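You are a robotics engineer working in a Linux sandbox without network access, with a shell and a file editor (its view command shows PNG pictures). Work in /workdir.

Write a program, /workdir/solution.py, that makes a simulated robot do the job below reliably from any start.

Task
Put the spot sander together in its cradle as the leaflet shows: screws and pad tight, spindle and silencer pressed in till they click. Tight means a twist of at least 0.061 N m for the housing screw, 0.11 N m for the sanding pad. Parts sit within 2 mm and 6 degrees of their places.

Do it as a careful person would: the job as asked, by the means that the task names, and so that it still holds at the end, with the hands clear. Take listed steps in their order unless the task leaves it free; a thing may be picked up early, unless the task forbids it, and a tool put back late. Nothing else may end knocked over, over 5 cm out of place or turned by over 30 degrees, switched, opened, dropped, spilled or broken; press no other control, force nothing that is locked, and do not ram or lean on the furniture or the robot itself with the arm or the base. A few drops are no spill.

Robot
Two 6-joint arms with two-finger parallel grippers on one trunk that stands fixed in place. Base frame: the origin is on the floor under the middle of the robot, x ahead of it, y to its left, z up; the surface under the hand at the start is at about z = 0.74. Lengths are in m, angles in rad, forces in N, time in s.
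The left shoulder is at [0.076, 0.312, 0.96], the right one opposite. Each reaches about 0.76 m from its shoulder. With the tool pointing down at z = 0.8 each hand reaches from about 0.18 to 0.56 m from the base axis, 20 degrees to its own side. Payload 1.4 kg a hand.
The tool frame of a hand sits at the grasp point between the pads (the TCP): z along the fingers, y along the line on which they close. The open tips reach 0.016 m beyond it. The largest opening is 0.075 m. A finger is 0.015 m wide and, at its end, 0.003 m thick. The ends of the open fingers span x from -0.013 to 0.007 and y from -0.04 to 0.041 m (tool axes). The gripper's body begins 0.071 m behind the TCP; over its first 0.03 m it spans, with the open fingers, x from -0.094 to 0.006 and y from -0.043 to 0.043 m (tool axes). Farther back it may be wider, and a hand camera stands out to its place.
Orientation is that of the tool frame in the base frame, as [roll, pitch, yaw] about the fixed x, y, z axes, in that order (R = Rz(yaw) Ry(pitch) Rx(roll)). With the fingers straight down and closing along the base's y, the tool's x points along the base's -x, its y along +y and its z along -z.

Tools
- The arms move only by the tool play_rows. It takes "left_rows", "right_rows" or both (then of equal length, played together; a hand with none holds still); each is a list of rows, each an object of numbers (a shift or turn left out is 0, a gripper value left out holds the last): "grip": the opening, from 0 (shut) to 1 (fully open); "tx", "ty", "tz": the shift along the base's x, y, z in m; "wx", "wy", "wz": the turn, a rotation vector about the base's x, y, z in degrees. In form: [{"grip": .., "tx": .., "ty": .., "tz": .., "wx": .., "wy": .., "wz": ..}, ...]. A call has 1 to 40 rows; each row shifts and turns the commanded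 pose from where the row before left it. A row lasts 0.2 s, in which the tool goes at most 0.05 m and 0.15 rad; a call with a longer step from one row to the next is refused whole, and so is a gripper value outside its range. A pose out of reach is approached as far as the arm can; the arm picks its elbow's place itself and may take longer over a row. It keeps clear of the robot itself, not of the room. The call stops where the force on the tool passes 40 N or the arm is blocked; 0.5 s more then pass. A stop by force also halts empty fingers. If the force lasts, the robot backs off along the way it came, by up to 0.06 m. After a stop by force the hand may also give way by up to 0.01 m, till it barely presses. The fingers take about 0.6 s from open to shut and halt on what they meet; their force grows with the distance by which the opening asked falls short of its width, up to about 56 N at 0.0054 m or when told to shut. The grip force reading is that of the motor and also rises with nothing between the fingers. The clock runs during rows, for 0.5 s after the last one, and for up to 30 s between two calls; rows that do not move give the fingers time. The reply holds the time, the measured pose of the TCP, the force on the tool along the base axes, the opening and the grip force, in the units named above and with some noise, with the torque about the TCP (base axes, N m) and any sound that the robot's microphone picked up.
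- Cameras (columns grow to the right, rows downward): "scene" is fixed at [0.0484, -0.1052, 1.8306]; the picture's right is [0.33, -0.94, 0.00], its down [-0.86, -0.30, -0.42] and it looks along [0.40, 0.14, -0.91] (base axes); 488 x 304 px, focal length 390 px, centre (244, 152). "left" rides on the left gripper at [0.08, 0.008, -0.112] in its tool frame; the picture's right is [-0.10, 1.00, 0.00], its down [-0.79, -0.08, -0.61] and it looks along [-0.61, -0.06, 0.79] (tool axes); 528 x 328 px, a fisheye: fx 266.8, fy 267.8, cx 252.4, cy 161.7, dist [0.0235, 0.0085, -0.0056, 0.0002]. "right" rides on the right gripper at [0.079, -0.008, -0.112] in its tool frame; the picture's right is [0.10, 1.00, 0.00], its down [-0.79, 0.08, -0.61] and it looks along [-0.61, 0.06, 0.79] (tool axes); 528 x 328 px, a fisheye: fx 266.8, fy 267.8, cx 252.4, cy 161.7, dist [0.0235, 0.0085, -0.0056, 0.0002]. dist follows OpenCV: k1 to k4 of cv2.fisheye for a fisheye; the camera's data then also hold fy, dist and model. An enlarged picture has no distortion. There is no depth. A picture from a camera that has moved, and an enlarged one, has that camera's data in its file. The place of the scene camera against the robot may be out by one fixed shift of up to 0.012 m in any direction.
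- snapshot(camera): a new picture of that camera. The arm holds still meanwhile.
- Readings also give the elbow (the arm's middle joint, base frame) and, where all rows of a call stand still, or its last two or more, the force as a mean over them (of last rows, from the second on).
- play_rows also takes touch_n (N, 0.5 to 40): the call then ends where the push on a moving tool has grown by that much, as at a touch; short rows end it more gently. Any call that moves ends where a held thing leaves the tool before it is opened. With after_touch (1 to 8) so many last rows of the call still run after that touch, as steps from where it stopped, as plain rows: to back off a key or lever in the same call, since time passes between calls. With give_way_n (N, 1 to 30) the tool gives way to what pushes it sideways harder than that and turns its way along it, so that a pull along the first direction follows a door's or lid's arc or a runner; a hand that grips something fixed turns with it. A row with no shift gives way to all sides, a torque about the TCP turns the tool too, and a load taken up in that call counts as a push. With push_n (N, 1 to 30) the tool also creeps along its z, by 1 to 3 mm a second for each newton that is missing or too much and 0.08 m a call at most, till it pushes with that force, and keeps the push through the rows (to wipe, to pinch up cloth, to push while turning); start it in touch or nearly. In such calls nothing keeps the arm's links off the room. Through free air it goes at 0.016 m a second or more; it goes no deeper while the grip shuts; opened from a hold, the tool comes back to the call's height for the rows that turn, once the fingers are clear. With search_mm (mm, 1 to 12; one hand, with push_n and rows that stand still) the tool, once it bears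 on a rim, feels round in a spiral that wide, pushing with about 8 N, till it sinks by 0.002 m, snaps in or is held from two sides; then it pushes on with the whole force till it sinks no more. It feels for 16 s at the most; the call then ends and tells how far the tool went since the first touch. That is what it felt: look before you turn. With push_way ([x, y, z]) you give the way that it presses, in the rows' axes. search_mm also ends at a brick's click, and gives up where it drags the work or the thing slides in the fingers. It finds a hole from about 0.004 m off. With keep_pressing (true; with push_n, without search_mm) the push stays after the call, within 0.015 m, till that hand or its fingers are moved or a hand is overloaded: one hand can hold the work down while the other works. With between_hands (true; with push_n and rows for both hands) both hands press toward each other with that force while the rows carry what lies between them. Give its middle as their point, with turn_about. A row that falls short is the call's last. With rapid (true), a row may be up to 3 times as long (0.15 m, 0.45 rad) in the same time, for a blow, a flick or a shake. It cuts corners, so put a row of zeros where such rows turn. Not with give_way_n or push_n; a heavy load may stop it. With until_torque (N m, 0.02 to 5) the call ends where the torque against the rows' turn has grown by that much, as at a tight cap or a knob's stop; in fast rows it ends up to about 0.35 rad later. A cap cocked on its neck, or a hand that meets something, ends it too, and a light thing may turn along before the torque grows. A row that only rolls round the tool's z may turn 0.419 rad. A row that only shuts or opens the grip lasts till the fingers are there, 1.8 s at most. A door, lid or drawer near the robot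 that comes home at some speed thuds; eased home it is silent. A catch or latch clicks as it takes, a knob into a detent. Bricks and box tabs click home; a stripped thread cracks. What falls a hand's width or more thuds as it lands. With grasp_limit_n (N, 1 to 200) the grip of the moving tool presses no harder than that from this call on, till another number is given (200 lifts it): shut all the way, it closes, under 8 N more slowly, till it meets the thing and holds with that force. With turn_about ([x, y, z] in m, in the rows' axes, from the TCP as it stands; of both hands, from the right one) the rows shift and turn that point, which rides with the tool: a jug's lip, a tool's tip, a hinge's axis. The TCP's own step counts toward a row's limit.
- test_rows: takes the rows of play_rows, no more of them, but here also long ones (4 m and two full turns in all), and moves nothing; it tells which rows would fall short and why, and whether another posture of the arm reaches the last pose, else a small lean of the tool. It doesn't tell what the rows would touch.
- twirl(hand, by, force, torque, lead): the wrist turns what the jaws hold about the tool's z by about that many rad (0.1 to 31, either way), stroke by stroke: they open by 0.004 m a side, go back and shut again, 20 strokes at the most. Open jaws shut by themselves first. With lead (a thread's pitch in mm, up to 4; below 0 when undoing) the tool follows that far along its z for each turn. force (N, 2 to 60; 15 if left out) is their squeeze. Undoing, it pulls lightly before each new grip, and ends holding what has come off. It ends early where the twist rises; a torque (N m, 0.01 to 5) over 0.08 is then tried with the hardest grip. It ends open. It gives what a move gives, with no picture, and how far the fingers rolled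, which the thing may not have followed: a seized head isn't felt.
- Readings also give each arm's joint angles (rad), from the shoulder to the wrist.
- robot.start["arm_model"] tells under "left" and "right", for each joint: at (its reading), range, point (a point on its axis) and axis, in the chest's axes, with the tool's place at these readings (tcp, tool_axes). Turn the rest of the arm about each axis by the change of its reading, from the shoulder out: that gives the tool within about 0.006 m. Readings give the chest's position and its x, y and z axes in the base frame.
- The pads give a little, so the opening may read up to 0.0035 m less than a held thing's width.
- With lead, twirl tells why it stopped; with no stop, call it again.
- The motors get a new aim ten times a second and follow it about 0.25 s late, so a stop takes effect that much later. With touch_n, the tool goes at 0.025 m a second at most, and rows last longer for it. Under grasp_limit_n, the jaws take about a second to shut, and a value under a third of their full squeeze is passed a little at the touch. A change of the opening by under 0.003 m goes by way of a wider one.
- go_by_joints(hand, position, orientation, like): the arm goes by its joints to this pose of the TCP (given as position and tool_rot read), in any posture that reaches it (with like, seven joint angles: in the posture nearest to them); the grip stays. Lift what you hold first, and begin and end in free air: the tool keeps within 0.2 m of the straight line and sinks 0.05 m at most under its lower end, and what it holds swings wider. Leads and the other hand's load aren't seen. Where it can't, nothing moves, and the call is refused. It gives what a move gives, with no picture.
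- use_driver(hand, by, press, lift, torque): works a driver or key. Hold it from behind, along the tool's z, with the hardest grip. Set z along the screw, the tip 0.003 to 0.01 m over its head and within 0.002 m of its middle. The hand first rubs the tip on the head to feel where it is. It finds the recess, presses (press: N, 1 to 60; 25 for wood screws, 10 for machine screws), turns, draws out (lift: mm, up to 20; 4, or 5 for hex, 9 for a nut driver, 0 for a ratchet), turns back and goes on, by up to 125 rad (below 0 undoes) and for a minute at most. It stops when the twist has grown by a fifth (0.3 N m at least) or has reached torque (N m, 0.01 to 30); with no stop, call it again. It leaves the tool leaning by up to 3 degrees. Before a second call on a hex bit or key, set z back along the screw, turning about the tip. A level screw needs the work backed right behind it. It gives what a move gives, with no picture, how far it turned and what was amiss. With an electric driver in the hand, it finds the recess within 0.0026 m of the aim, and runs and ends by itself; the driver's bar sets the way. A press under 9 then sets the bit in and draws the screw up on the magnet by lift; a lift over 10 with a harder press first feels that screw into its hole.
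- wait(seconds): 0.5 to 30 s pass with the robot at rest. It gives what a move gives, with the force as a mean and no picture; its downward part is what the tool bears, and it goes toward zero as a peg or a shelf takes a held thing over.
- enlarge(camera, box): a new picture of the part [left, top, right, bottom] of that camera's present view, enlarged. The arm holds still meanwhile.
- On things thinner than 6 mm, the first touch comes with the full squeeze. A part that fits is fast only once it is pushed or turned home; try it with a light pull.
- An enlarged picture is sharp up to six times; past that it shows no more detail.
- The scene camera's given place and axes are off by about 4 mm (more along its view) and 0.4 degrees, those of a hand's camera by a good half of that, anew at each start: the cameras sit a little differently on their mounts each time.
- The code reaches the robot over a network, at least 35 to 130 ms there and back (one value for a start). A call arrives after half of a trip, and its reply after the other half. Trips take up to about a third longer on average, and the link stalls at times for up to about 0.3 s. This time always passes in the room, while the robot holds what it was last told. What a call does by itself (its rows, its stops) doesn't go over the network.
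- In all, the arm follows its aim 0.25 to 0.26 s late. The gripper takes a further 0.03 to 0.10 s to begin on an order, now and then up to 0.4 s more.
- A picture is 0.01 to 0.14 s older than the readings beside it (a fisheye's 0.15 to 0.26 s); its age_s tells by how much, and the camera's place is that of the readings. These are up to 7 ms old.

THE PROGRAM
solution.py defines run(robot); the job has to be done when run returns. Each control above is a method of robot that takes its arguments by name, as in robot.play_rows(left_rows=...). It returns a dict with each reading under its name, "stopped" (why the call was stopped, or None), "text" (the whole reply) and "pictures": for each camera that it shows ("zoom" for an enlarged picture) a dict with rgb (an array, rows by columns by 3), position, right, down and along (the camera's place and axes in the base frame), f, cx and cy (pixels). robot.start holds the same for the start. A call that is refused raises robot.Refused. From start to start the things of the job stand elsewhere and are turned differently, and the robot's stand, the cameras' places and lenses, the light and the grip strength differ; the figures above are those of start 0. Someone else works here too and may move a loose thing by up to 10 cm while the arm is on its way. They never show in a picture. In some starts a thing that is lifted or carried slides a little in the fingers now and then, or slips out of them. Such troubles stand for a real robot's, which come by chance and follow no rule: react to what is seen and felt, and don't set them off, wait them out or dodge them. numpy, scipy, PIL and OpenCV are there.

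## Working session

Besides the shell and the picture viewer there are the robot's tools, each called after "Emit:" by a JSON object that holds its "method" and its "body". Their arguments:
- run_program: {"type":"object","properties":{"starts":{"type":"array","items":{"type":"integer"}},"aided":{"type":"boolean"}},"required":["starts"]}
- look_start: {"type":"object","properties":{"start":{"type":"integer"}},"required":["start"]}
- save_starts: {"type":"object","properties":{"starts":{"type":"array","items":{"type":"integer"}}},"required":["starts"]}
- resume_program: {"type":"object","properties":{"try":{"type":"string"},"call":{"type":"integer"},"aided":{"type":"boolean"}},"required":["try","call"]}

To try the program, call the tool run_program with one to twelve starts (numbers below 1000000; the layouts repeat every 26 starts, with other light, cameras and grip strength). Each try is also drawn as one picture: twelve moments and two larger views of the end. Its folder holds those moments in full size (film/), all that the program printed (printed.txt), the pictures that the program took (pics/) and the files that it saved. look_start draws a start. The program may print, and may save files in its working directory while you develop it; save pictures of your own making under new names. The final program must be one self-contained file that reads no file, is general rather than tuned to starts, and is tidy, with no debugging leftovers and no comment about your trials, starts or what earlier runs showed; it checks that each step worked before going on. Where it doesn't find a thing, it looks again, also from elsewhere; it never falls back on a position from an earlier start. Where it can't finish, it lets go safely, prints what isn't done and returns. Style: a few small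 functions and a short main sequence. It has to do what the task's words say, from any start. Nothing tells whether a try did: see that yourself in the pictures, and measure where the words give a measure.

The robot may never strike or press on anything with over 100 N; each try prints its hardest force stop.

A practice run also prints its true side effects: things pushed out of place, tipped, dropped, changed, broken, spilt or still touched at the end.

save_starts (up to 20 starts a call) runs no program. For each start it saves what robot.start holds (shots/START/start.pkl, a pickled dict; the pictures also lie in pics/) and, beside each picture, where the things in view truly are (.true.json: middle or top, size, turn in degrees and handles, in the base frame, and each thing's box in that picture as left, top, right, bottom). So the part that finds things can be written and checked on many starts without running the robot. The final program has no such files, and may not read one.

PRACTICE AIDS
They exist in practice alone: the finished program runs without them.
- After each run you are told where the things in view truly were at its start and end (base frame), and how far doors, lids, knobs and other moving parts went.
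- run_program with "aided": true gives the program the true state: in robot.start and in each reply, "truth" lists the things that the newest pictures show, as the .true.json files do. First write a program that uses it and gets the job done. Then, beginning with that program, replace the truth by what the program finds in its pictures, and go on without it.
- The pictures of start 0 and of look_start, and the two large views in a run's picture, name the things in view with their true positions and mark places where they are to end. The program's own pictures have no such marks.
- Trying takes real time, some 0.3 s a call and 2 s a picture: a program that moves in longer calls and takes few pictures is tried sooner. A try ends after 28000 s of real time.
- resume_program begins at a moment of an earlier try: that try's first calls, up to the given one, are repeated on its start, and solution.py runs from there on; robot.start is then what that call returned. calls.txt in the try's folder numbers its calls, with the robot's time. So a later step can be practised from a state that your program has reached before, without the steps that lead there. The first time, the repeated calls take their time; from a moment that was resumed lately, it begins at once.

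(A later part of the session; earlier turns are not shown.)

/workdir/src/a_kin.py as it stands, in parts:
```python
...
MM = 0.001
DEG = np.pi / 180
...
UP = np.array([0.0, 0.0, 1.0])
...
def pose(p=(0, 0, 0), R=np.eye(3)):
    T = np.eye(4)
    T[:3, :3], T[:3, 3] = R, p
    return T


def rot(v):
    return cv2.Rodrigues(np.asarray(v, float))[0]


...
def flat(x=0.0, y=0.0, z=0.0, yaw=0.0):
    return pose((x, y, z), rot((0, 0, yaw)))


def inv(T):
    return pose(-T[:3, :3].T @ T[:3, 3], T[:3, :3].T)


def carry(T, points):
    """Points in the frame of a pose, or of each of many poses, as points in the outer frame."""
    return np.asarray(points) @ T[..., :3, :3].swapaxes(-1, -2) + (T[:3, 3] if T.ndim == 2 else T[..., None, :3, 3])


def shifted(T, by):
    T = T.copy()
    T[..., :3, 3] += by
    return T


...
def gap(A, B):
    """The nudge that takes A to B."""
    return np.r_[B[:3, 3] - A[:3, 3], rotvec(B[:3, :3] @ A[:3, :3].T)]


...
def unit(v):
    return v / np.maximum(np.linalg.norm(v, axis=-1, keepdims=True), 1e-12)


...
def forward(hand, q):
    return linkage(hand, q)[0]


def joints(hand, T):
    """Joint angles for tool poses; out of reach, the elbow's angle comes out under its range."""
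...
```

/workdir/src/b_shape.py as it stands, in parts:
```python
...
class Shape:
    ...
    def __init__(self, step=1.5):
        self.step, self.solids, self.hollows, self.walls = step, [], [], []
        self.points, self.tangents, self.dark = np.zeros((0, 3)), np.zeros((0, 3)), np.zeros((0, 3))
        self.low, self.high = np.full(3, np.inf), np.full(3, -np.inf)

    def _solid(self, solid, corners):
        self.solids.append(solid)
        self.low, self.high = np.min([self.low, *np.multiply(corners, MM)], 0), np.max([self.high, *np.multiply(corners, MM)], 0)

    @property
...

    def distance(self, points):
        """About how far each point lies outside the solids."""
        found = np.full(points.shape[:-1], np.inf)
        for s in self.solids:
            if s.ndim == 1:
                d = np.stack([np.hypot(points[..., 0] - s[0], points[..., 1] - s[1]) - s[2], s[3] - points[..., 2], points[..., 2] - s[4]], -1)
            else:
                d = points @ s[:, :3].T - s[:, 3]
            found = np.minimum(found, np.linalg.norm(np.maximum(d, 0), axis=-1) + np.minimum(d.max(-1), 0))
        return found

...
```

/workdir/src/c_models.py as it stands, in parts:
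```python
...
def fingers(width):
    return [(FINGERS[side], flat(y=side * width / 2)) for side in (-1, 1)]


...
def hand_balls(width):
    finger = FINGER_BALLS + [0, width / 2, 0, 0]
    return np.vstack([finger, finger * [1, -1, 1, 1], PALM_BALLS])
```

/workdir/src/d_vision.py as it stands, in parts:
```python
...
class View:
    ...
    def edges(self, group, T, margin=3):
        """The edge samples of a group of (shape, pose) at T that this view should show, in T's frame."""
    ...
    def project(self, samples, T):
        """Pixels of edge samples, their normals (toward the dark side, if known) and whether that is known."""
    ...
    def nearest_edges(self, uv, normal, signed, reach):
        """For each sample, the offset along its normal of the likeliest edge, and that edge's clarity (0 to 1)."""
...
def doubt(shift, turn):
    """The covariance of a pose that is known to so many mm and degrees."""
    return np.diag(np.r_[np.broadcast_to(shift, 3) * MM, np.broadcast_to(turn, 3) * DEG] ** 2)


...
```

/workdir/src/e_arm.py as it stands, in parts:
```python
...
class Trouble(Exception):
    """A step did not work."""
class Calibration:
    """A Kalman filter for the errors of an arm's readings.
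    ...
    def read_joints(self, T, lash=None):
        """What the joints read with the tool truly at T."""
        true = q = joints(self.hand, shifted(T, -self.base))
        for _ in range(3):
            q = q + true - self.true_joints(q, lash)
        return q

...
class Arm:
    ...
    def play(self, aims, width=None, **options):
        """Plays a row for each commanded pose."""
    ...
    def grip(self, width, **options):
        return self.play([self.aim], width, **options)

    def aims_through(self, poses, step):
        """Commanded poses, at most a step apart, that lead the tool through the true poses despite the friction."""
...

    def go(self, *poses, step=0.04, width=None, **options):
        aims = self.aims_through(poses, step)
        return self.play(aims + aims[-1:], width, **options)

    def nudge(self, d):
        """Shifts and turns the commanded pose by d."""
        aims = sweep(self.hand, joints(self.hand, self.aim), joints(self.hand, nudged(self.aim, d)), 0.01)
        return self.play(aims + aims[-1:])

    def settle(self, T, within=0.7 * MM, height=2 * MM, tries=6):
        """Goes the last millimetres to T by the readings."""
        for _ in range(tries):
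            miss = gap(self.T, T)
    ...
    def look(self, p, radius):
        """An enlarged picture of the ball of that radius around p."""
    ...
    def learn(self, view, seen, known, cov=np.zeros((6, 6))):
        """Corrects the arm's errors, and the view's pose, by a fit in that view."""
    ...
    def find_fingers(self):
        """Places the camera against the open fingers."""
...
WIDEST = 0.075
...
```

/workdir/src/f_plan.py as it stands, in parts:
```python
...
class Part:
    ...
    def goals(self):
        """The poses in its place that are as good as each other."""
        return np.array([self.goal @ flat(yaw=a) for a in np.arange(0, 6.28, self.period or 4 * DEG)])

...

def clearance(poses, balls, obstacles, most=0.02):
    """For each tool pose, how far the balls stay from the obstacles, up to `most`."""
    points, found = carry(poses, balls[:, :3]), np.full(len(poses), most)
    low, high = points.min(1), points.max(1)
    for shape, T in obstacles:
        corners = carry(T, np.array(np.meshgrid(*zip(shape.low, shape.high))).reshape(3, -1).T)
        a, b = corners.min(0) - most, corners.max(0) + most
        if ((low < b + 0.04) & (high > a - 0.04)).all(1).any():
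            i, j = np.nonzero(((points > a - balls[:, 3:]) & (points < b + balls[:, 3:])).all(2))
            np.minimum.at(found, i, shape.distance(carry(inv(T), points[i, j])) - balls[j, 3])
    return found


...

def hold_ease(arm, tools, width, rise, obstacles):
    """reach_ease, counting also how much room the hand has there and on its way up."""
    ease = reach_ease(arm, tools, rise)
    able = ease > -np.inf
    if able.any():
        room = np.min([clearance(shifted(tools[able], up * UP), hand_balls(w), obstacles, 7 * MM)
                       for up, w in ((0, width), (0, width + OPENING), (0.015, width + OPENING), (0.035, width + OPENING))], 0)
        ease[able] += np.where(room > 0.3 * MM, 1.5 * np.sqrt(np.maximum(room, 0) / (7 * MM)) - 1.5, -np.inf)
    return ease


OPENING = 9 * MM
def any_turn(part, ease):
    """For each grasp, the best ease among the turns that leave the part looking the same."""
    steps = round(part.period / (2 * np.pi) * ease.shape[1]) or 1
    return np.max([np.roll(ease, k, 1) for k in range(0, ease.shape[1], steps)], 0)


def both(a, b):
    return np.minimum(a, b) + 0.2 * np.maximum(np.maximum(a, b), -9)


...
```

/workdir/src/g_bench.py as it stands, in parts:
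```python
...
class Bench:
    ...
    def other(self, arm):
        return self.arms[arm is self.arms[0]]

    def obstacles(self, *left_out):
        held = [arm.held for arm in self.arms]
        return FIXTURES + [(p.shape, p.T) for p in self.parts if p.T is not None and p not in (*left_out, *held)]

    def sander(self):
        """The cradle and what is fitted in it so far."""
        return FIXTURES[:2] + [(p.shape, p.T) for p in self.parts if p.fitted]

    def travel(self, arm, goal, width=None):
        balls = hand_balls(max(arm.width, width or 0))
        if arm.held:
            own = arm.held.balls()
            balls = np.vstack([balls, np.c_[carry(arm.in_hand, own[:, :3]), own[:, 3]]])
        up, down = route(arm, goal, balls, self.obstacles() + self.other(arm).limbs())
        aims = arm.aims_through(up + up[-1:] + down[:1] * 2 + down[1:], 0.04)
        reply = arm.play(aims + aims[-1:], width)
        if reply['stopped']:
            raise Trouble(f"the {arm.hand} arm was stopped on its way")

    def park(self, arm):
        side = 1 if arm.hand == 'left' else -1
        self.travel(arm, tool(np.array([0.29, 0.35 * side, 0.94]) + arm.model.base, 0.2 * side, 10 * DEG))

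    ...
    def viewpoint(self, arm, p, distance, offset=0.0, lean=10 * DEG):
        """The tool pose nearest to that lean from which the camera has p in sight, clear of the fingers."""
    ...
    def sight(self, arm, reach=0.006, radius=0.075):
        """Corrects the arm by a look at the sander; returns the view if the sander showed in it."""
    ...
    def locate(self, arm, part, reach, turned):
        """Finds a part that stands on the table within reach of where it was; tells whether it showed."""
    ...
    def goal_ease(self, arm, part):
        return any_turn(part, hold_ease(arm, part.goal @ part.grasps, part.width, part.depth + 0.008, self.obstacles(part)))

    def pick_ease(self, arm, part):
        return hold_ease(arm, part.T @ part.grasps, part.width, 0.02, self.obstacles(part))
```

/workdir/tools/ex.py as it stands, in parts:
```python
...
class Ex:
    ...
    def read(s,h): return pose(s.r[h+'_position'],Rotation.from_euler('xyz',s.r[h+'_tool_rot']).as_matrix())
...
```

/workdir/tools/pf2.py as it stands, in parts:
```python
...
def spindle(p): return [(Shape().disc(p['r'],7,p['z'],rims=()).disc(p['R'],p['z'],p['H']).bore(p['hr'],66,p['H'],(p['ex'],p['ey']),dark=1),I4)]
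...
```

```bash
cd /workdir; cat tools/dev.py tools/x1.py tools/mk.sh tools/lib.py tools/sim.py tools/lays.py tools/t2.py; cat shots/0/pics/*scene*.true.json | head -c 5000
```

```text
# ---- development only
import pickle,time,os,base64,zlib
np.set_printoptions(precision=2,suppress=True,linewidth=200)
I4=np.eye(4)
LOG=open('log.txt','w');T0=time.time()
class Rec:
    n=0;truth={};last=None
    def __init__(s,r): s.r=r;s.start=r.start;s.Refused=r.Refused;s.see(r.start)
    def see(s,r):
        if r.get('truth'): Rec.truth=r['truth']
    def __getattr__(s,k):
        f=getattr(s.r,k)
        def g(**kw):
            r=f(**kw);Rec.n+=1;s.see(r);Rec.last=r
            t=r.get('text','')
            odd=[l for l in t.split('\n') if l and not l.startswith(('time_s','left_','right_','left joints allow','right joints allow','chest','truth','{','['))]
            if k not in('enlarge','snapshot') and odd: log('  !',k,' | '.join(odd)[:600])
            return r
        return g
def log(*a): LOG.write(f'{Rec.n} '+' '.join(str(round(float(x),2)) if isinstance(x,(float,np.floating)) else str(x) for x in a)+'\n');LOG.flush()
def fmt(d): return '['+' '.join('%.2f'%x for x in np.r_[d[:3]/MM,d[3:]/DEG])+']'
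def fp(T): return fmt(gap(I4,T))
def draw(view,items,name):
    im=view.rgb.copy()
    for group,T in items:
        s=view.edges(group,T)
        if len(s)<1: continue
        uv,n,sg=view.project(s,T);o,c=view.nearest_edges(uv,n,sg,2)
        for p,oo in zip(uv,o): cv2.circle(im,(int(p[0]*16),int(p[1]*16)),12,(0,255,0) if abs(oo)<1 else (255,0,255),-1,cv2.LINE_AA,4)
    cv2.putText(im,f'{Rec.n} {name}',(3,14),0,.5,(255,255,0),1)
    cv2.imwrite(f'o{Rec.n:04d}_{name}.jpg',im[...,::-1],[1,88])
BENCH=[(CRADLE,I4),(HEAD,I4)]
def coarse(view,g,T,reach=110):
    best=None
    for dz in(0,-.015,.015):
        T1=shifted(T,dz*view.T[:3,2]);sh,sc=best_shift(view,g,T1,reach);f=fit([view],g,swung(view,T1,sh),doubt(10,5),(14,10,8,5,3,2))
        if best is None or f.match>best.match: best=f
        if best.match>.75: break
    return best
def sight(a,name='c',rad=.085,first=False):
    v=a.look(np.array([0,-.01,.03]),rad)
    f=coarse(v,BENCH,I4,150) if first else fit([v],BENCH,I4,doubt(10,5),(14,10,8,5,3,2))
    if f.match<.6: f=coarse(v,BENCH,I4)
    draw(v,[(BENCH,f.T)],name)
    log(a.hand,name,'match',f.match,'miss',fp(f.T))
    if f.match>.5: a.learn(v,f,I4)
    return v,f
def viewpose(a,p,psi,lean,d):
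    hd=bearing_from(a.hand,p-a.model.x[30:33])+psi*DEG
    while True:
        T=tool((0,0,0),hd,lean*DEG);cam=T@a.lens
        T[:3,3]=p-d*(cam[:3,:3]@[0,-np.sin(15*DEG),np.cos(15*DEG)])-cam[:3,3]
        T[2,3]=max(T[2,3],.11)
        if a.slack(T)>.08 or lean>50: return T
        lean+=5
def setup(robot):
    tr=robot.start['truth'];o=max((x['centre'] for x in tr if x['name']=='housing screw'),key=lambda c:c[1]);C=np.array([o[0]+.025,o[1]+.2,.74])
    arms={h:Arm(robot,h,-C) for h in('left','right')}
    for h,a in arms.items():
        a.home=tool(np.array([.3,.33 if h=='left' else -.33,.95])-C,0,10*DEG)
        a.go(a.home);log(a.find_fingers(),fmt(gap(a.mount,a.lens)))
    for h,a in arms.items():
        for k,(psi,lean,d) in enumerate(((0,15,.28),(-35,20,.22),(35,20,.22))):
            a.go(viewpose(a,np.array([0,0,.03]),psi,lean,d));sight(a,'c',.13 if k==0 else .09,True)
        a.go(a.home)
    return arms,C
def low(T): return carry(T,[[5.6*MM,0,.016],[-4.5*MM,0,.016]])[:,2].min()
def run(robot):
    robot=Rec(robot);arms,C=setup(robot)
    a=arms['left']
    T=viewpose(a,np.array([0,0,.03]),0,25,.2)
    a.go(T)
    for k in range(3): v,f=sight(a,'still');log('q',a.q*1e3)
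    rng=np.random.default_rng(0)
    for k in range(6):
        G=shifted(T,rng.uniform(-1,1,3)*(.004 if k%2 else .015))
        for i in range(3): a.go(G);log('miss',fmt(gap(a.T,G)),'lag',(joints(a.hand,a.aim)-a.q)*1e3)
        sight(a,'step');log('true miss',fmt(gap(a.T,G)))
    # touch the cradle plate (z 11.1) in front of the head
    for lean in(10,35):
        p=np.array([-.042,.045,.0111]);hd=bearing_from('left',p+C)
        T=tool(p,hd,lean*DEG);T=shifted(T,p-carry(T,[.0056,0,.016]))
        a.go(shifted(T,.05*UP),width=.004);a.go(shifted(T,.004*UP));sight(a,'pre');a.settle(shifted(T,.004*UP))
        for k in range(9):
            a.play([shifted(a.aim,-.002*UP)]*3);z=low(a.T)*1e3
            if k%2==0: sight(a,'touch')
            log('down',k,'tip z',z,low(a.T)*1e3,'xy',a.T[:2,3]*1e3,'aim-read',fmt(gap(forward('left',a.q),a.aim)),'F',a.force)
        a.go(shifted(T,.008*UP));a.settle(shifted(T,.008*UP))
        r=a.play([shifted(a.aim,-.003*k*UP) for k in range(1,9)],touch_n=3.);log('touch',low(a.T)*1e3,a.force,r['stopped'])
        a.play([a.aim]*3);log('still',low(a.T)*1e3,a.force)
        for k in range(4): a.play([shifted(a.aim,.002*UP)]*2);log('up',low(a.T)*1e3,a.force)
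        a.go(shifted(T,.06*UP))
    a.go(a.home);log(time.time()-T0)
#!/bin/bash
cd /workdir; cat src/[a-y]_*.py tools/dev.py "$@" > solution.py; python3 -c "compile(open('solution.py').read(),'s','exec')"
import sys,pickle,glob,time,json
sys.path[:0]=['/workdir/tools']
from mont import mont
for f in sorted(glob.glob('/workdir/src/[a-y]_*.py')): exec(compile(open(f).read(),f,'exec'))
np.set_printoptions(precision=2,suppress=True,linewidth=200)
def draw(view,items,scale=1):
    im=cv2.resize(view.rgb,None,fx=scale,fy=scale,interpolation=cv2.INTER_CUBIC)
    for group,T in items:
        s=view.edges(group,T)
        if len(s)<1: continue
        uv,n,sg=view.project(s,T);o,c=view.nearest_edges(uv,n,sg,2)
        for p,oo in zip((uv+.5)*scale-.5,o):
            cv2.circle(im,(int(p[0]*16),int(p[1]*16)),14,(0,255,0) if abs(oo)<1 else (255,0,255),-1,cv2.LINE_AA,4)
    return im
def readpose(r,h): return pose(r[h+'_position'],Rotation.from_euler('xyz',r[h+'_tool_rot']).as_matrix())
I4=np.eye(4)
def fmt(d): return '['+' '.join('%.2f'%x for x in np.r_[d[:3]/MM,d[3:]/DEG])+']'
def bundle(make,par,items,iters=6,reach=(6,4,3,3,2,2),free=None):
    """items: list of [view,T]; make(par)->group; refine par and T's"""
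    names=[k for k in par if free is None or k in free]
    for it in range(iters):
        g=make(par);gs=[make({**par,k:par[k]+1e-3}) for k in names]
        H=np.eye(len(names))*.05;b=np.zeros(len(names))
        for item in items:
            v,T=item
            T=item[1]=fit([v],g,T,doubt(20,10),(reach[it],2,2)).T
            def allpts(g):
                out=[]
                for sh,at in g:
                    P,D,dk=sh.outline(carry(inv(T@at),v.T[:3,3]));out.append(np.stack([carry(at,P),D@at[:3,:3].T,dk@at[:3,:3].T],1))
                return np.vstack(out)
            S=allpts(g);X=carry(T,S[:,0])
            ok=v.inside(v.pixels(X),4)&~v.blocked(X,[(s,T@a,-.12*MM) for s,a in g]+v.blockers)
            uv,n,sg=v.project(S[ok],T);o,c=v.nearest_edges(uv,n,sg,reach[it])
            cols=[]
            for g2 in gs:
                S2=allpts(g2)
                cols.append(((v.pixels(carry(T,S2[ok,0]))-uv)*n).sum(1)/1e-3 if len(S2)==len(S) else np.zeros(ok.sum()))
            Jp=np.array(cols).T
            Jt=np.array([((v.pixels(carry(nudged(T,e*1e-6),S[ok,0]))-uv)*n).sum(1)/1e-6 for e in np.eye(6)]).T
            w=c/(1+(o/(.6*reach[it]))**2)**2
            A=Jt.T@(Jt*w[:,None])+np.eye(6);B=Jt.T@(Jp*w[:,None]);Ai=np.linalg.inv(A)
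            H+=Jp.T@(Jp*w[:,None])-B.T@Ai@B;b+=Jp.T@(w*o)-B.T@Ai@Jt.T@(w*o)
        d=np.linalg.solve(H,b)
        par={**par,**{k:par[k]+x for k,x in zip(names,d)}}
    sd=np.sqrt(np.diag(np.linalg.inv(H)))
    print(' '.join(f'{k}={par[k]:.2f}({s:.2f})' for k,s in zip(names,sd)))
    return par
exec(open('/workdir/tools/lib.py').read())
from lays import *
class Fake:
    def __init__(s,st): s.start=pickle.load(open(f'/workdir/shots/{st}/start.pkl','rb'))
def fake_bench(st):
    C=np.array([*cradle_at(st),.74]);b=Bench(Fake(st),C);k=0
    nm={'bronze end plate':b.bronze,'slotted rotor':b.rotor,'motor cylinder':b.cylinder,'grey end plate':b.grey,'motor housing':b.housing}
    for x in layout(st):
        p=np.array(x['centre'])-C
        if x['name'] in nm: nm[x['name']].T=flat(p[0],p[1],0,(x['yaw']+(0 if 'rotor' in x['name'] else 90))*DEG)
        if x['name']=='ball bearing': b.bearings[k].T=flat(p[0],p[1]);k+=1
        if x['name']=='sander spindle': b.spindle.T=flat(*p,(x['yaw']+90)*DEG)@pose(R=rot((0,76.2*DEG,0)))@flat(0,0,-.038)
    return b
import json,glob,numpy as np
def layout(st):
    out=[]
    for f in sorted(glob.glob(f'/workdir/shots/{st}/pics/*.true.json')):
        for x in json.load(open(f))['things']:
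            if not any(y['name']==x['name'] and np.allclose(y['centre'],x['centre']) for y in out): out.append(x)
    return out
CR={6:(.51,-.09),15:(.51,-.09),1:(.51,-.04),4:(.51,-.04),8:(.51,-.04),14:(.51,-.04),5:(.51,.06),7:(.51,.11),19:(.46,-.14)}
def cradle_at(st): return CR.get(st,(.51,.01))
exec(open('/workdir/tools/sim.py').read())
print(len(hand_balls(.05)))
for st in range(0,20):
    b=fake_bench(st);o=f'{st:2d}';t=time.time()
    for p in(b.bearings[0],b.bronze,b.rotor,b.cylinder,b.grey,b.bearings[1],b.housing):
        R=[]
        for a in b.arms:
            g=b.goal_ease(a,p);k=b.pick_ease(a,p);s=both(g,k);R.append((s.max(),k.max(),g.max(),LEANS[np.unravel_index(s.argmax(),s.shape)[0]]/DEG))
        R=np.array(R);i=R[:,0].argmax()
        o+=f" | {p.name[:3]} {'LR'[i]}{R[i,0]:.1f}@{R[i,3]:.0f}" if R[i,0]>-9 else f" | {p.name[:3]} pick{R[:,1].max():.1f} goal{R[:,2].max():.1f}"
        p.T=p.goal;p.fitted=True
    print(o,round(time.time()-t))
{"time_s": 0.0, "things": [{"name": "ball bearing", "centre": [0.324, 0.17, 0.744], "size": [0.028, 0.028, 0.008], "yaw": 142.0, "tilt": 0, "foot_top_z": [0.74, 0.748], "box": [181, 196, 191, 206]}, {"name": "ball bearing", "centre": [0.562, -0.151, 0.744], "size": [0.028, 0.028, 0.008], "yaw": -36.0, "tilt": 0, "foot_top_z": [0.74, 0.748], "box": [309, 158, 318, 167]}, {"name": "bronze end plate", "centre": [0.512, 0.108, 0.744], "size": [0.056, 0.056, 0.008], "yaw": -149.0, "tilt": 0, "foot_top_z": [0.74, 0.748], "box": [219, 143, 237, 160]}, {"name": "slotted rotor", "centre": [0.586, 0.084, 0.751], "size": [0.032, 0.032, 0.022], "yaw": -70.0, "tilt": 0, "foot_top_z": [0.74, 0.762], "box": [238, 126, 248, 138]}, {"name": "motor cylinder", "centre": [0.67, 0.258, 0.75], "size": [0.056, 0.056, 0.02], "yaw": -108.0, "tilt":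 0, "foot_top_z": [0.74, 0.76], "box": [193, 88, 210, 105]}, {"name": "grey end plate", "centre": [0.382, -0.239, 0.744], "size": [0.056, 0.056, 0.008], "yaw": 5.0, "tilt": 0, "foot_top_z": [0.74, 0.748], "box": [318, 217, 338, 237]}, {"name": "motor housing", "centre": [0.578, -0.467, 0.768], "size": [0.076, 0.076, 0.056], "yaw": 14.0, "tilt": 0, "foot_top_z": [0.74, 0.796], "box": [406, 172, 439, 202]}, {"name": "housing screw", "centre": [0.485, -0.19, 0.777], "size": [0.008, 0.008, 0.055], "yaw": -90.0, "tilt": 0, "foot_top_z": [0.749, 0.804]}, {"name": "housing screw", "centre": [0.485, -0.222, 0.777], "size": [0.008, 0.008, 0.055], "yaw": -90.0, "tilt": 0, "foot_top_z": [0.749, 0.804]}, {"name": "housing screw", "centre": [0.485, -0.254, 0.777], "size": [0.008, 0.008, 0.055], "yaw": -90.0, "tilt": 0, "foot_top_z": [0.749, 0.804]}, {"name": "sander spindle", "centre": [0.351, -0.112, 0.754], "size": [0.04, 0.04, 0.076], "yaw": 113.0, "tilt": 76, "foot_top_z": [0.718, 0.79], "box": [272, 207, 287, 236]}, {"name": "exhaust silencer", "centre": [0.485, -0.292, 0.79], "size": [0.016, 0.016, 0.029], "yaw": -90.0, "tilt": 0, "foot_top_z": [0.776, 0.805], "box": [355, 191, 362, 198]}, {"name": "sanding pad", "centre": [0.59, -0.235, 0.789], "size": [0.062, 0.062, 0.027], "yaw": -90.0, "tilt": 0, "foot_top_z": [0.776, 0.803], "box": [336, 145, 358, 166]}, {"name": "tee handle hex key", "centre": [0.589, -0.333, 0.806], "size": [0.02, 0.064, 0.122], "yaw": -90.0, "tilt": 2, "foot_top_z": [0.744, 0.868], "box": [379, 145, 393, 169]}]}
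```

View /workdir/start0/pics/000_scene.png

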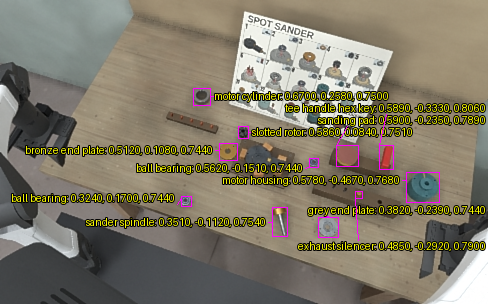

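```bash
cd /workdir; ls v | head -80; ls runs/008_start0 runs/003_start0/pics | head -80
```

```text
a.png
an1.pkl
an4.pkl
b.png
par.pkl
runs/003_start0/pics:
000_left.json
000_left.png
000_right.json
000_right.png
000_scene.json
000_scene.png
088_left.json
088_left.png
089_zoom.json
089_zoom.png
090_zoom.json
090_zoom.png
091_zoom.json
091_zoom.png

runs/008_start0:
D.pkl
calls.txt
film
film.png
log.txt
pics
printed.txt
solution.py
```

```bash
cd /workdir; ls runs/002_start0/pics pics; cat runs/002_start0/calls.txt | head -40; cat tools/mont.py; cat runs/008_start0/printed.txt | tail -30
```

```text
pics:

runs/002_start0/pics:
000_left.json
000_left.png
000_right.json
000_right.png
000_scene.json
000_scene.png
001_zoom.json
001_zoom.png
002_zoom.json
002_zoom.png
003_zoom.json
003_zoom.png
004_zoom.json
004_zoom.png
005_zoom.json
005_zoom.png
006_zoom.json
006_zoom.png
007_zoom.json
007_zoom.png
008_zoom.json
008_zoom.png
009_zoom.json
009_zoom.png
010_zoom.json
010_zoom.png
011_zoom.json
011_zoom.png
1 0.0 s enlarge
2 0.2 s enlarge
3 0.3 s enlarge
4 0.4 s enlarge
5 0.5 s enlarge
6 0.6 s enlarge
7 0.8 s enlarge
8 0.9 s enlarge
9 1.1 s enlarge
10 1.2 s enlarge
11 1.3 s enlarge
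import sys
from PIL import Image, ImageDraw
def mont(files,out,cols=2,scale=1.0,label=True):
    ims=[Image.open(f).convert('RGB') if isinstance(f,str) else Image.fromarray(f) for f in files]
    w=int(max(i.width for i in ims)*scale);h=int(max(i.height for i in ims)*scale)
    rows=(len(ims)+cols-1)//cols
    M=Image.new('RGB',(w*cols,h*rows))
    for k,i in enumerate(ims):
        i=i.resize((int(i.width*scale),int(i.height*scale)),Image.BICUBIC)
        if label and isinstance(files[k],str): ImageDraw.Draw(i).text((2,2),'/'.join(files[k].split('/')[-3:]).replace('/pics',''),fill=(255,255,0))
        M.paste(i,((k%cols)*w,(k//cols)*h))
    M.save(out)
if __name__=='__main__':
    mont(sys.argv[4:],sys.argv[1],int(sys.argv[2]),float(sys.argv[3]))
```

```bash
cd /workdir; python3 tools/mont.py v/a.png 3 1.0 runs/002_start0/pics/00[1-9]_zoom.png; python3 -c "
from PIL import Image; print(Image.open('/workdir/v/a.png').size)"
```

```text
(1464, 912)
```

View /workdir/v/a.png

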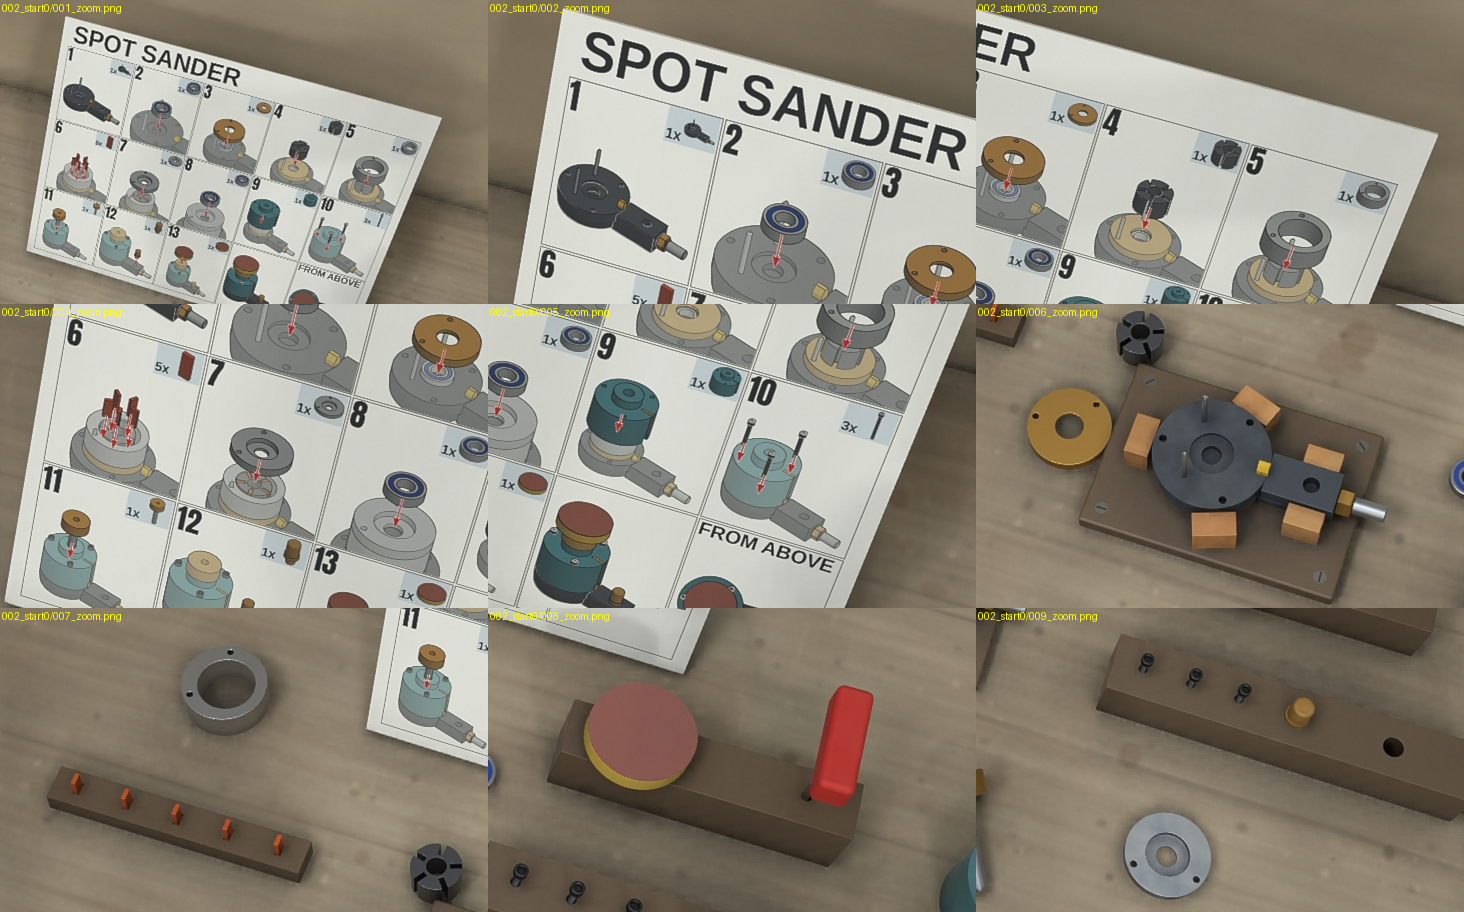

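```bash
cd /workdir; python3 - <<'E'
import re
def sub(f,a,b):
    s=open(f).read();assert s.count(a)==1,(f,a,s.count(a));open(f,'w').write(s.replace(a,b))
f='src/b_shape.py'
sub(f,"self.step, self.solids, self.hollows, self.walls = step, [], [], []","self.step, self.solids, self.tops, self.hollows, self.walls = step, [], [], [], []")
sub(f,"        self.solids.append(solid)\n","        self.solids.append(solid)\n        self.tops.append(np.max(corners, 0)[2] * MM)\n")
sub(f,'''    def distance(self, points):
        """About how far each point lies outside the solids."""
        found = np.full(points.shape[:-1], np.inf)
        for s in self.solids:
''','''    def distance(self, points, floor):
        """About how far each point lies outside those solids that stand higher than the floor."""
        found = np.full(points.shape[:-1], np.inf)
        for s in (s for s, top in zip(self.solids, self.tops) if top > floor):
''')
f='src/f_plan.py'
sub(f,"def clearance(poses, balls, obstacles, most=0.02):","def clearance(poses, balls, obstacles, most=0.02, floor=-np.inf):")
sub(f,"shape.distance(carry(inv(T), points[i, j]))","shape.distance(carry(inv(T), points[i, j]), floor - T[2, 3])")
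sub(f,"def hold_ease(arm, tools, width, rise, obstacles):","def hold_ease(arm, tools, width, rise, obstacles, floor=-np.inf):")
sub(f,"hand_balls(w), obstacles, 7 * MM)","hand_balls(w), obstacles, 7 * MM, floor)")
f='src/g_bench.py'
sub(f,"        return any_turn(part, hold_ease(arm, part.goal @ part.grasps, part.width, part.depth + 0.008, self.obstacles(part)))",
"        floor = part.goal[2, 3] + part.low + 3 * MM\n        return any_turn(part, hold_ease(arm, part.goal @ part.grasps, part.width, part.depth + 0.008, self.obstacles(part), floor))")
f='src/e_arm.py'
sub(f,'''    def go(self, *poses, step=0.04, width=None, **options):
        aims = self.aims_through(poses, step)
        return self.play(aims + aims[-1:], width, **options)
''','''    def go(self, *poses, step=0.04, width=None, **options):
        aims = self.aims_through(poses, step)
        reply = self.play(aims + aims[-1:], width, **options)
        lag = joints(self.hand, self.aim) - self.q
        self.aim = forward(self.hand, self.q + np.clip(lag, -1.5 * self.FRICTION, 1.5 * self.FRICTION))
        return reply

    def way(self, direction):
        """A true direction in the axes of the rows."""
        a, b = (forward(self.hand, self.model.read_joints(shifted(self.T, k * direction)))[:3, 3] for k in (0, 0.004))
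        return unit(b - a)
''')
f='src/g_bench.py'
sub(f,'''        aims = arm.aims_through(up + up[-1:] + down[:1] * 2 + down[1:], 0.04)
        reply = arm.play(aims + aims[-1:], width)
        if reply['stopped']:''','''        if arm.go(*up, *up[-1:], *down[:1], *down, width=width)['stopped']:''')
E
cat > src/h_hands.py <<'E'


# ---------------------------------------------------------------- picking up and putting in

def best_grasp(bench, part):
    """The arm and the grasp that suit both where the part is and where it goes."""
    eases = np.array([both(bench.goal_ease(arm, part), bench.pick_ease(arm, part)) for arm in bench.arms])
    k, i, j = np.unravel_index(eases.argmax(), eases.shape)
    return bench.arms[k], part.grasps[i, j], eases.max()


def pick(bench, arm, part, grasp, force=20):
    above = (part.shape.high[2] - part.low + 0.008) * UP
    bench.travel(arm, shifted(part.T @ grasp, above), min(part.width + OPENING + 0.003, WIDEST))
    if not bench.locate(arm, part, 0.008, False):
        raise Trouble(f'the {part.name} is not where it was')
    T = part.T @ grasp
    if np.hypot(*gap(arm.T, T)[:2]) > 2 * MM:
        arm.go(shifted(T, above))
    arm.go(T, step=0.01)
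    arm.settle(T, 1.5 * MM, 1.2 * MM)
    arm.grip(0, grasp_limit_n=force)
    if abs(arm.width - part.width + 1.5 * MM) > 3 * MM:
        raise Trouble(f'the fingers missed the {part.name}')
    arm.held, arm.in_hand = part, inv(arm.T) @ part.T
    arm.in_hand[1, 3] = 0
    arm.go(shifted(arm.T, 0.02 * UP), step=0.01)


def see_held(bench, arm, view=None):
    """Measures how the part sits in the fingers."""
    part, T = arm.held, arm.T @ arm.in_hand
    view = view or bench.look(arm, carry(T, part.shape.middle), part.shape.radius + 0.008, (part.shape, T))
    found = search(view, part.group, T, doubt(2, 3), 0.004)
    if found.match > 0.5:
        arm.in_hand = inv(arm.T) @ found.T
    return found


def best_goal(bench, arm, goals):
    """Of the poses that are as good as each other, the one that suits the hold."""
    part = arm.held
    floor = goals[0, 2, 3] + part.low + 3 * MM
    ease = hold_ease(arm, goals @ inv(arm.in_hand), part.width, part.depth + 0.008, bench.obstacles(), floor)
    return goals[ease.argmax()], ease.max()
E
cat > tools/dev.py <<'E'


# ---- development only
import pickle,time,os,base64,zlib,traceback
np.set_printoptions(precision=2,suppress=True,linewidth=200)
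I4=np.eye(4)
LOG=open('log.txt','w');T0=time.time()
class Rec:
    n=0;truth={};last=None;t=0
    def __init__(s,r): s.r=r;s.start=r.start;s.Refused=r.Refused;s.see(r.start)
    def see(s,r):
        if r.get('truth'): Rec.truth=r['truth']
        Rec.t=r.get('time_s',Rec.t)
    def __getattr__(s,k):
        f=getattr(s.r,k)
        def g(**kw):
            r=f(**kw);Rec.n+=1;s.see(r);Rec.last=r
            t=r.get('text','')
            odd=[l for l in t.split('\n') if l and not l.startswith(('time_s','left_','right_','left joints allow','right joints allow','chest','truth','{','['))]
            if k not in('enlarge','snapshot') and odd: log('  !',' | '.join(odd)[:420])
            return r
        return g
def log(*a): LOG.write(f'{Rec.n} '+' '.join(str(round(float(x),2)) if isinstance(x,(float,np.floating)) else str(x) for x in a)+'\n');LOG.flush()
def fmt(d): return '['+' '.join('%.1f'%x for x in np.r_[d[:3]/MM,d[3:]/DEG])+']'
def fp(T): return fmt(gap(I4,T))
def draw(view,items,name):
    im=view.rgb.copy()
    for group,T in items:
        s=view.edges(group,T)
        if len(s)<1: continue
        uv,n,sg=view.project(s,T);o,c=view.nearest_edges(uv,n,sg,2)
        for p,oo in zip(uv,o): cv2.circle(im,(int(p[0]*16),int(p[1]*16)),12,(0,255,0) if abs(oo)<1 else (255,0,255),-1,cv2.LINE_AA,4)
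    cv2.putText(im,f'{Rec.n} {name}',(3,14),0,.5,(255,255,0),1)
    cv2.imwrite(f'o{Rec.n:04d}_{name}.jpg',im[...,::-1],[1,88])
_search=search
def search(view,group,T,*a,**k):
    f=_search(view,group,T,*a,**k)
    name=next((n for n,v in globals().items() if v is group[0][0]),'fingers')
    draw(view,[(group,f.T)],name);log('   see',name,f.match,f.count,fmt(gap(T,f.T)))
    return f
def origin(robot):
    o=max((x['centre'] for x in robot.start['truth'] if x['name']=='housing screw'),key=lambda c:c[1])
    return np.array([o[0]+.025,o[1]+.2,.74])
def from_truth(b,C,tr):
    k=0;nm={'bronze end plate':b.bronze,'slotted rotor':b.rotor,'motor cylinder':b.cylinder,'grey end plate':b.grey,'motor housing':b.housing}
    for x in tr:
        p=np.array(x['centre'])-C
        if x['name'] in nm: nm[x['name']].T=flat(p[0],p[1],0,(x['yaw']+(0 if 'rotor' in x['name'] else 90))*DEG)
        if x['name']=='ball bearing': b.bearings[k].T=flat(p[0],p[1]);k+=1
        if x['name']=='sander spindle': b.spindle.T=flat(*p,(x['yaw']+90)*DEG)@pose(R=rot((0,76.2*DEG,0)))@flat(0,0,-.038)
def truths(b,*names):
    for x in Rec.truth:
        p=(np.array(x['centre'])-b.C)*1e3
        if np.hypot(*p[:2])<80 and any(n in x['name'] for n in names): log('   TRUE',x['name'],p.round(),x['yaw'],x['tilt'])
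def save(b,name):
    st=dict(C=b.C,n=Rec.n,arms=[{**{k:v for k,v in a.__dict__.items() if k not in('robot','model','held')},'model':a.model.__dict__,'held':b.parts.index(a.held) if a.held else None} for a in b.arms],parts=[dict(T=p.T,fitted=p.fitted) for p in b.parts])
    pickle.dump(st,open(f's_{Rec.n:04d}_{name}.pkl','wb'));log('== saved',name,'real',round(time.time()-T0),'sim',Rec.t)
class Blank:
    pass
def restore(robot):
    st=pickle.loads(zlib.decompress(base64.b64decode(STATE)));init=Arm.__init__
    def bare(s,robot,hand,base): s.robot=robot;s.model=Calibration(hand,base)
    Arm.__init__=bare;b=Bench(robot,st['C']);Arm.__init__=init;b.C=st['C'];Rec.n=st['n']
    for a,d in zip(b.arms,st['arms']):
        a.model.__dict__.update(d.pop('model'));a.__dict__.update(d)
        if a.held is not None: a.held=b.parts[a.held]
    for p,d in zip(b.parts,st['parts']): p.__dict__.update(d)
    return b
def setup(robot):
    C=origin(robot);b=Bench(robot,C);b.C=C;from_truth(b,C,robot.start['truth'])
    for a in b.arms:
        b.park(a);a.find_fingers()
    for a in b.arms:
        for k,(psi,lean,d) in enumerate(((0,15,.28),(-35,20,.22),(35,20,.22))):
            b.travel(a,b.viewpoint(a,np.array([0,0,.03]),d,psi*DEG,lean*DEG));b.sight(a,.06 if k==0 else .02,.13 if k==0 else .09)
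        b.park(a)
    return b
def lean_of(T): return np.arcsin(-T[2,0])/DEG
def head_of(T): return np.arctan2(-T[0,1],T[1,1])/DEG
E
cat > tools/x3.py <<'E'
def hover_look(b,a):
    part=a.held;group=b.sander();T=a.T@a.in_hand
    v=b.look(a,np.array([0,0,(T[2,3]+.038)/2]),.062,*group)
    f=search(v,group,I4,doubt(10,3),.008,enough=.7)
    if f.match>.5: a.learn(v,f,I4)
    v.blockers=[x for x in v.blockers if x[0] is not part.shape]+[(s,t,0.3*MM) for s,t in group]
    see_held(b,a,v)
    return v
def insert(b,a,part):
    goal,e=best_goal(b,a,part.goals());log('goal ease',e,'heading',head_of(goal@inv(a.in_hand)))
    H=shifted(goal,(part.depth+.008)*UP)
    b.travel(a,H@inv(a.in_hand));hover_look(b,a)
    H=shifted(goal,(part.depth+.004)*UP)
    for k in range(3):
        a.go(H@inv(a.in_hand),step=.01);log('go miss',fmt(gap(H,a.T@a.in_hand)))
        ok=a.settle(H@inv(a.in_hand),.5*MM);log('settled',ok,fmt(gap(H,a.T@a.in_hand)))
        hover_look(b,a);m=gap(H,a.T@a.in_hand);log('seen miss',fmt(m))
        if np.hypot(*m[:2])<.8*MM: break
    t=Rec.t
    a.play([a.aim]*2,push_n=8,search_mm=3,push_way=a.way(-UP).tolist());a.aim=forward(a.hand,a.q)
    log('after search',fmt(gap(goal,a.T@a.in_hand)),'F',a.force,'dt',Rec.t-t)
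    hover_look(b,a);log('seen',fmt(gap(goal,a.T@a.in_hand)))
    a.play([a.aim]*4);log('still',fmt(gap(goal,a.T@a.in_hand)),'F',a.force)
    a.grip(part.width+.006);log('open',fmt(gap(goal,a.T@a.in_hand)),'F',a.force)
    a.held=None;part.T=goal;G=shifted(a.T,.03*UP)
    a.go(G,step=.01);log('up miss',fmt(gap(G,a.T)))
    b.sight(a);v=b.look(a,carry(goal,part.shape.middle),part.shape.radius+.01,(part.shape,part.T))
    f=search(v,part.group,goal,doubt(5,10),.006);part.fitted=True
    truths(b,part.name)
def run(robot):
    robot=Rec(robot);b=setup(robot);save(b,'setup')
    for part in(b.bearings[0],b.bronze,b.rotor,b.cylinder):
        a,g,e=best_grasp(b,part);log('#####',part.name,a.hand,'ease',e,'lean',lean_of(g))
        if e<-9: return
        b.park(b.other(a))
        b.travel(a,b.viewpoint(a,part.T[:3,3],.2));b.locate(a,part,.02,True)
        pick(b,a,part,g);log('width',a.width*1e3,'in hand err',fmt(gap(inv(g),a.in_hand)))
        see_held(b,a);save(b,'held')
        insert(b,a,part);save(b,'done')
E
tools/mk.sh tools/x3.py; timeout 200 python3 tools/t2.py | head -8
```

```text
418
 0 | bea L0.9@36 | bro L0.9@30 | rot L1.0@24 | cyl L0.9@36 | gre R0.9@24 | bea R1.1@24 | hou pick0.9 goal0.9 3
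 1 | bea L0.9@36 | bro L0.9@36 | rot L1.0@24 | cyl R0.2@-12 | gre R1.1@12 | bea R1.1@24 | hou R1.1@18 3
 2 | bea L0.9@36 | bro R0.9@18 | rot L1.1@18 | cyl L1.1@18 | gre R0.6@36 | bea L1.1@18 | hou R0.2@-30 3
 3 | bea L0.9@36 | bro L0.7@36 | rot L0.9@30 | cyl L0.9@24 | gre L1.0@18 | bea R1.1@24 | hou R1.0@24 3
 4 | bea L0.9@36 | bro R1.0@12 | rot R1.0@24 | cyl L0.9@30 | gre R-0.2@12 | bea R1.1@24 | hou R0.9@18 3
 5 | bea L0.9@36 | bro pick0.8 goal0.7 | rot L1.0@18 | cyl L1.1@12 | gre L1.0@12 | bea R1.0@30 | hou R1.0@30 3
 6 | bea R0.9@6 | bro L0.6@42 | rot R1.0@24 | cyl R0.8@36 | gre R0.5@12 | bea R1.2@12 | hou R1.1@12 3
```

Emit:
{"method": "run_program", "body": {"starts": [0,3,6], "aided": true}}

```text
start 0: the program ran to its end; ended at 244 s after 163 calls; force stops 1, the hardest at 40 N; side effects: none; picture: runs/009_start0/film.png
truly, at the start (base frame, m): ball bearing middle [0.324, 0.17, 0.744], turned 142.0 degrees; ball bearing middle [0.562, -0.151, 0.744], turned -36.0 degrees; bronze end plate middle [0.512, 0.108, 0.744], turned -149.0 degrees; slotted rotor middle [0.586, 0.084, 0.751], turned -70.0 degrees; motor cylinder middle [0.67, 0.258, 0.75], turned -108.0 degrees; grey end plate middle [0.382, -0.239, 0.744], turned 5.0 degrees; motor housing middle [0.578, -0.467, 0.768], turned 14.0 degrees; housing screw middle [0.485, -0.19, 0.777], turned -90.0 degrees; housing screw middle [0.485, -0.222, 0.777], turned -90.0 degrees; housing screw middle [0.485, -0.254, 0.777], turned -90.0 degrees; sander spindle middle [0.351, -0.112, 0.754], turned 113.0 degrees; exhaust silencer middle [0.485, -0.292, 0.79], turned -90.0 degrees; sanding pad middle [0.59, -0.235, 0.789], turned -90.0 degrees; tee handle hex key middle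 [0.589, -0.333, 0.806], turned -90.0 degrees
truly, at the end (base frame, m): ball bearing middle [0.511, 0.01, 0.779], turned 116.0 degrees; ball bearing middle [0.562, -0.151, 0.744], turned -36.0 degrees; bronze end plate middle [0.586, -0.029, 0.751], turned -97.0 degrees; slotted rotor middle [0.519, 0.008, 0.794], turned -93.0 degrees; motor cylinder middle [0.515, 0.002, 0.804], turned -84.0 degrees; rotor vane middle [0.57, 0.318, 0.757], turned 0.0 degrees; rotor vane middle [0.57, 0.284, 0.757], turned 0.0 degrees; grey end plate middle [0.382, -0.239, 0.744], turned 5.0 degrees; motor housing middle [0.578, -0.467, 0.768], turned 14.0 degrees; housing screw middle [0.485, -0.19, 0.777], turned -90.0 degrees; housing screw middle [0.485, -0.222, 0.777], turned -90.0 degrees; housing screw middle [0.485, -0.254, 0.777], turned -90.0 degrees; sander spindle middle [0.351, -0.112, 0.754], turned 113.0 degrees; exhaust silencer middle [0.485, -0.292, 0.79], turned -90.0 degrees; sanding pad middle [0.59, -0.235, 0.789], turned -90.0 degrees; sander head middle [0.51, -0.029, 0.782], turned -91.0 degrees

start 3: the program crashed; ended at 221 s after 136 calls; force stops 0; side effects: none; picture: runs/009_start3/film.png
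truly, at the start (base frame, m): ball bearing middle [0.4, 0.205, 0.744], turned -166.0 degrees; ball bearing middle [0.564, -0.148, 0.744], turned 95.0 degrees; bronze end plate middle [0.616, 0.037, 0.744], turned -45.0 degrees; slotted rotor middle [0.666, 0.262, 0.751], turned 34.0 degrees; motor cylinder middle [0.397, 0.04, 0.75], turned 126.0 degrees; grey end plate middle [0.346, -0.063, 0.744], turned 153.0 degrees; motor housing middle [0.404, -0.375, 0.768], turned -102.0 degrees; housing screw middle [0.485, -0.19, 0.777], turned -90.0 degrees; housing screw middle [0.485, -0.222, 0.777], turned -90.0 degrees; housing screw middle [0.485, -0.254, 0.777], turned -90.0 degrees; sander spindle middle [0.375, -0.206, 0.754], turned -162.0 degrees; exhaust silencer middle [0.485, -0.292, 0.79], turned -90.0 degrees; sanding pad middle [0.59, -0.235, 0.789], turned -90.0 degrees; tee handle hex key middle [0.589, -0.333, 0.806], turned -90.0 degrees
truly, at the end (base frame, m): ball bearing middle [0.509, 0.011, 0.779], turned -160.0 degrees; ball bearing middle [0.564, -0.148, 0.744], turned 95.0 degrees; bronze end plate middle [0.575, -0.017, 0.763], turned -140.0 degrees; slotted rotor middle [0.515, 0.008, 0.794], turned 45.0 degrees; motor cylinder middle [0.337, 0.07, 0.75], turned 118.0 degrees; rotor vane middle [0.57, 0.25, 0.757], turned 0.0 degrees; rotor vane middle [0.57, 0.182, 0.757], turned 0.0 degrees; grey end plate middle [0.346, -0.063, 0.744], turned 153.0 degrees; motor housing middle [0.404, -0.375, 0.768], turned -102.0 degrees; housing screw middle [0.485, -0.19, 0.777], turned -90.0 degrees; housing screw middle [0.485, -0.222, 0.777], turned -90.0 degrees; housing screw middle [0.485, -0.254, 0.777], turned -90.0 degrees; sander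 spindle middle [0.375, -0.206, 0.754], turned -162.0 degrees; exhaust silencer middle [0.485, -0.292, 0.79], turned -90.0 degrees; sanding pad middle [0.59, -0.235, 0.789], turned -90.0 degrees; sander head middle [0.51, -0.028, 0.782], turned -89.0 degrees
Traceback (most recent call last):
  File "solution.py", line 1189, in run
    pick(b,a,part,g);log('width',a.width*1e3,'in hand err',fmt(gap(inv(g),a.in_hand)))
    ~~~~^^^^^^^^^^^^
  File "solution.py", line 1044, in pick
    raise Trouble(f'the {part.name} is not where it was')
<run_path>.Trouble: the cylinder is not where it was

start 6: the program crashed; ended at 37 s after 23 calls; force stops 0; side effects: none; picture: runs/009_start6/film.png
truly, at the start (base frame, m): ball bearing middle [0.307, -0.05, 0.744], turned 9.0 degrees; ball bearing middle [0.369, 0.117, 0.744], turned 178.0 degrees; bronze end plate middle [0.62, 0.051, 0.744], turned 0.0 degrees; slotted rotor middle [0.599, -0.164, 0.751], turned 111.0 degrees; motor cylinder middle [0.445, 0.167, 0.75], turned 27.0 degrees; grey end plate middle [0.399, -0.277, 0.744], turned 62.0 degrees; motor housing middle [0.381, -0.534, 0.768], turned -76.0 degrees; housing screw middle [0.485, -0.29, 0.777], turned -90.0 degrees; housing screw middle [0.485, -0.322, 0.777], turned -90.0 degrees; housing screw middle [0.485, -0.354, 0.777], turned -90.0 degrees; sander spindle middle [0.322, -0.427, 0.754], turned -42.0 degrees; exhaust silencer middle [0.485, -0.392, 0.79], turned -90.0 degrees; sanding pad middle [0.59, -0.335, 0.789], turned -90.0 degrees; tee handle hex key middle [0.589, -0.433, 0.806], turned -90.0 degrees
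truly, at the end (base frame, m): ball bearing middle [0.307, -0.05, 0.744], turned 9.0 degrees; ball bearing middle [0.369, 0.117, 0.744], turned 178.0 degrees; bronze end plate middle [0.62, 0.051, 0.744], turned 0.0 degrees; slotted rotor middle [0.599, -0.164, 0.751], turned 111.0 degrees; motor cylinder middle [0.445, 0.167, 0.75], turned 27.0 degrees; rotor vane middle [0.57, 0.218, 0.757], turned 0.0 degrees; rotor vane middle [0.57, 0.184, 0.757], turned 0.0 degrees; rotor vane middle [0.57, 0.15, 0.757], turned 0.0 degrees; rotor vane middle [0.57, 0.116, 0.757], turned 0.0 degrees; rotor vane middle [0.57, 0.082, 0.757], turned 0.0 degrees; grey end plate middle [0.399, -0.277, 0.744], turned 62.0 degrees; motor housing middle [0.381, -0.534, 0.768], turned -76.0 degrees; housing screw middle [0.485, -0.29, 0.777], turned -90.0 degrees; housing screw middle [0.485, -0.322, 0.777], turned -90.0 degrees; housing screw middle [0.485, -0.354, 0.777], turned -90.0 degrees; sander spindle middle [0.322, -0.427, 0.754], turned -42.0 degrees
Traceback (most recent call last):
  File "solution.py", line 1189, in run
    pick(b,a,part,g);log('width',a.width*1e3,'in hand err',fmt(gap(inv(g),a.in_hand)))
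    ~~~~^^^^^^^^^^^^
  File "solution.py", line 1044, in pick
    raise Trouble(f'the {part.name} is not where it was')
<run_path>.Trouble: the bearing is not where it was
```

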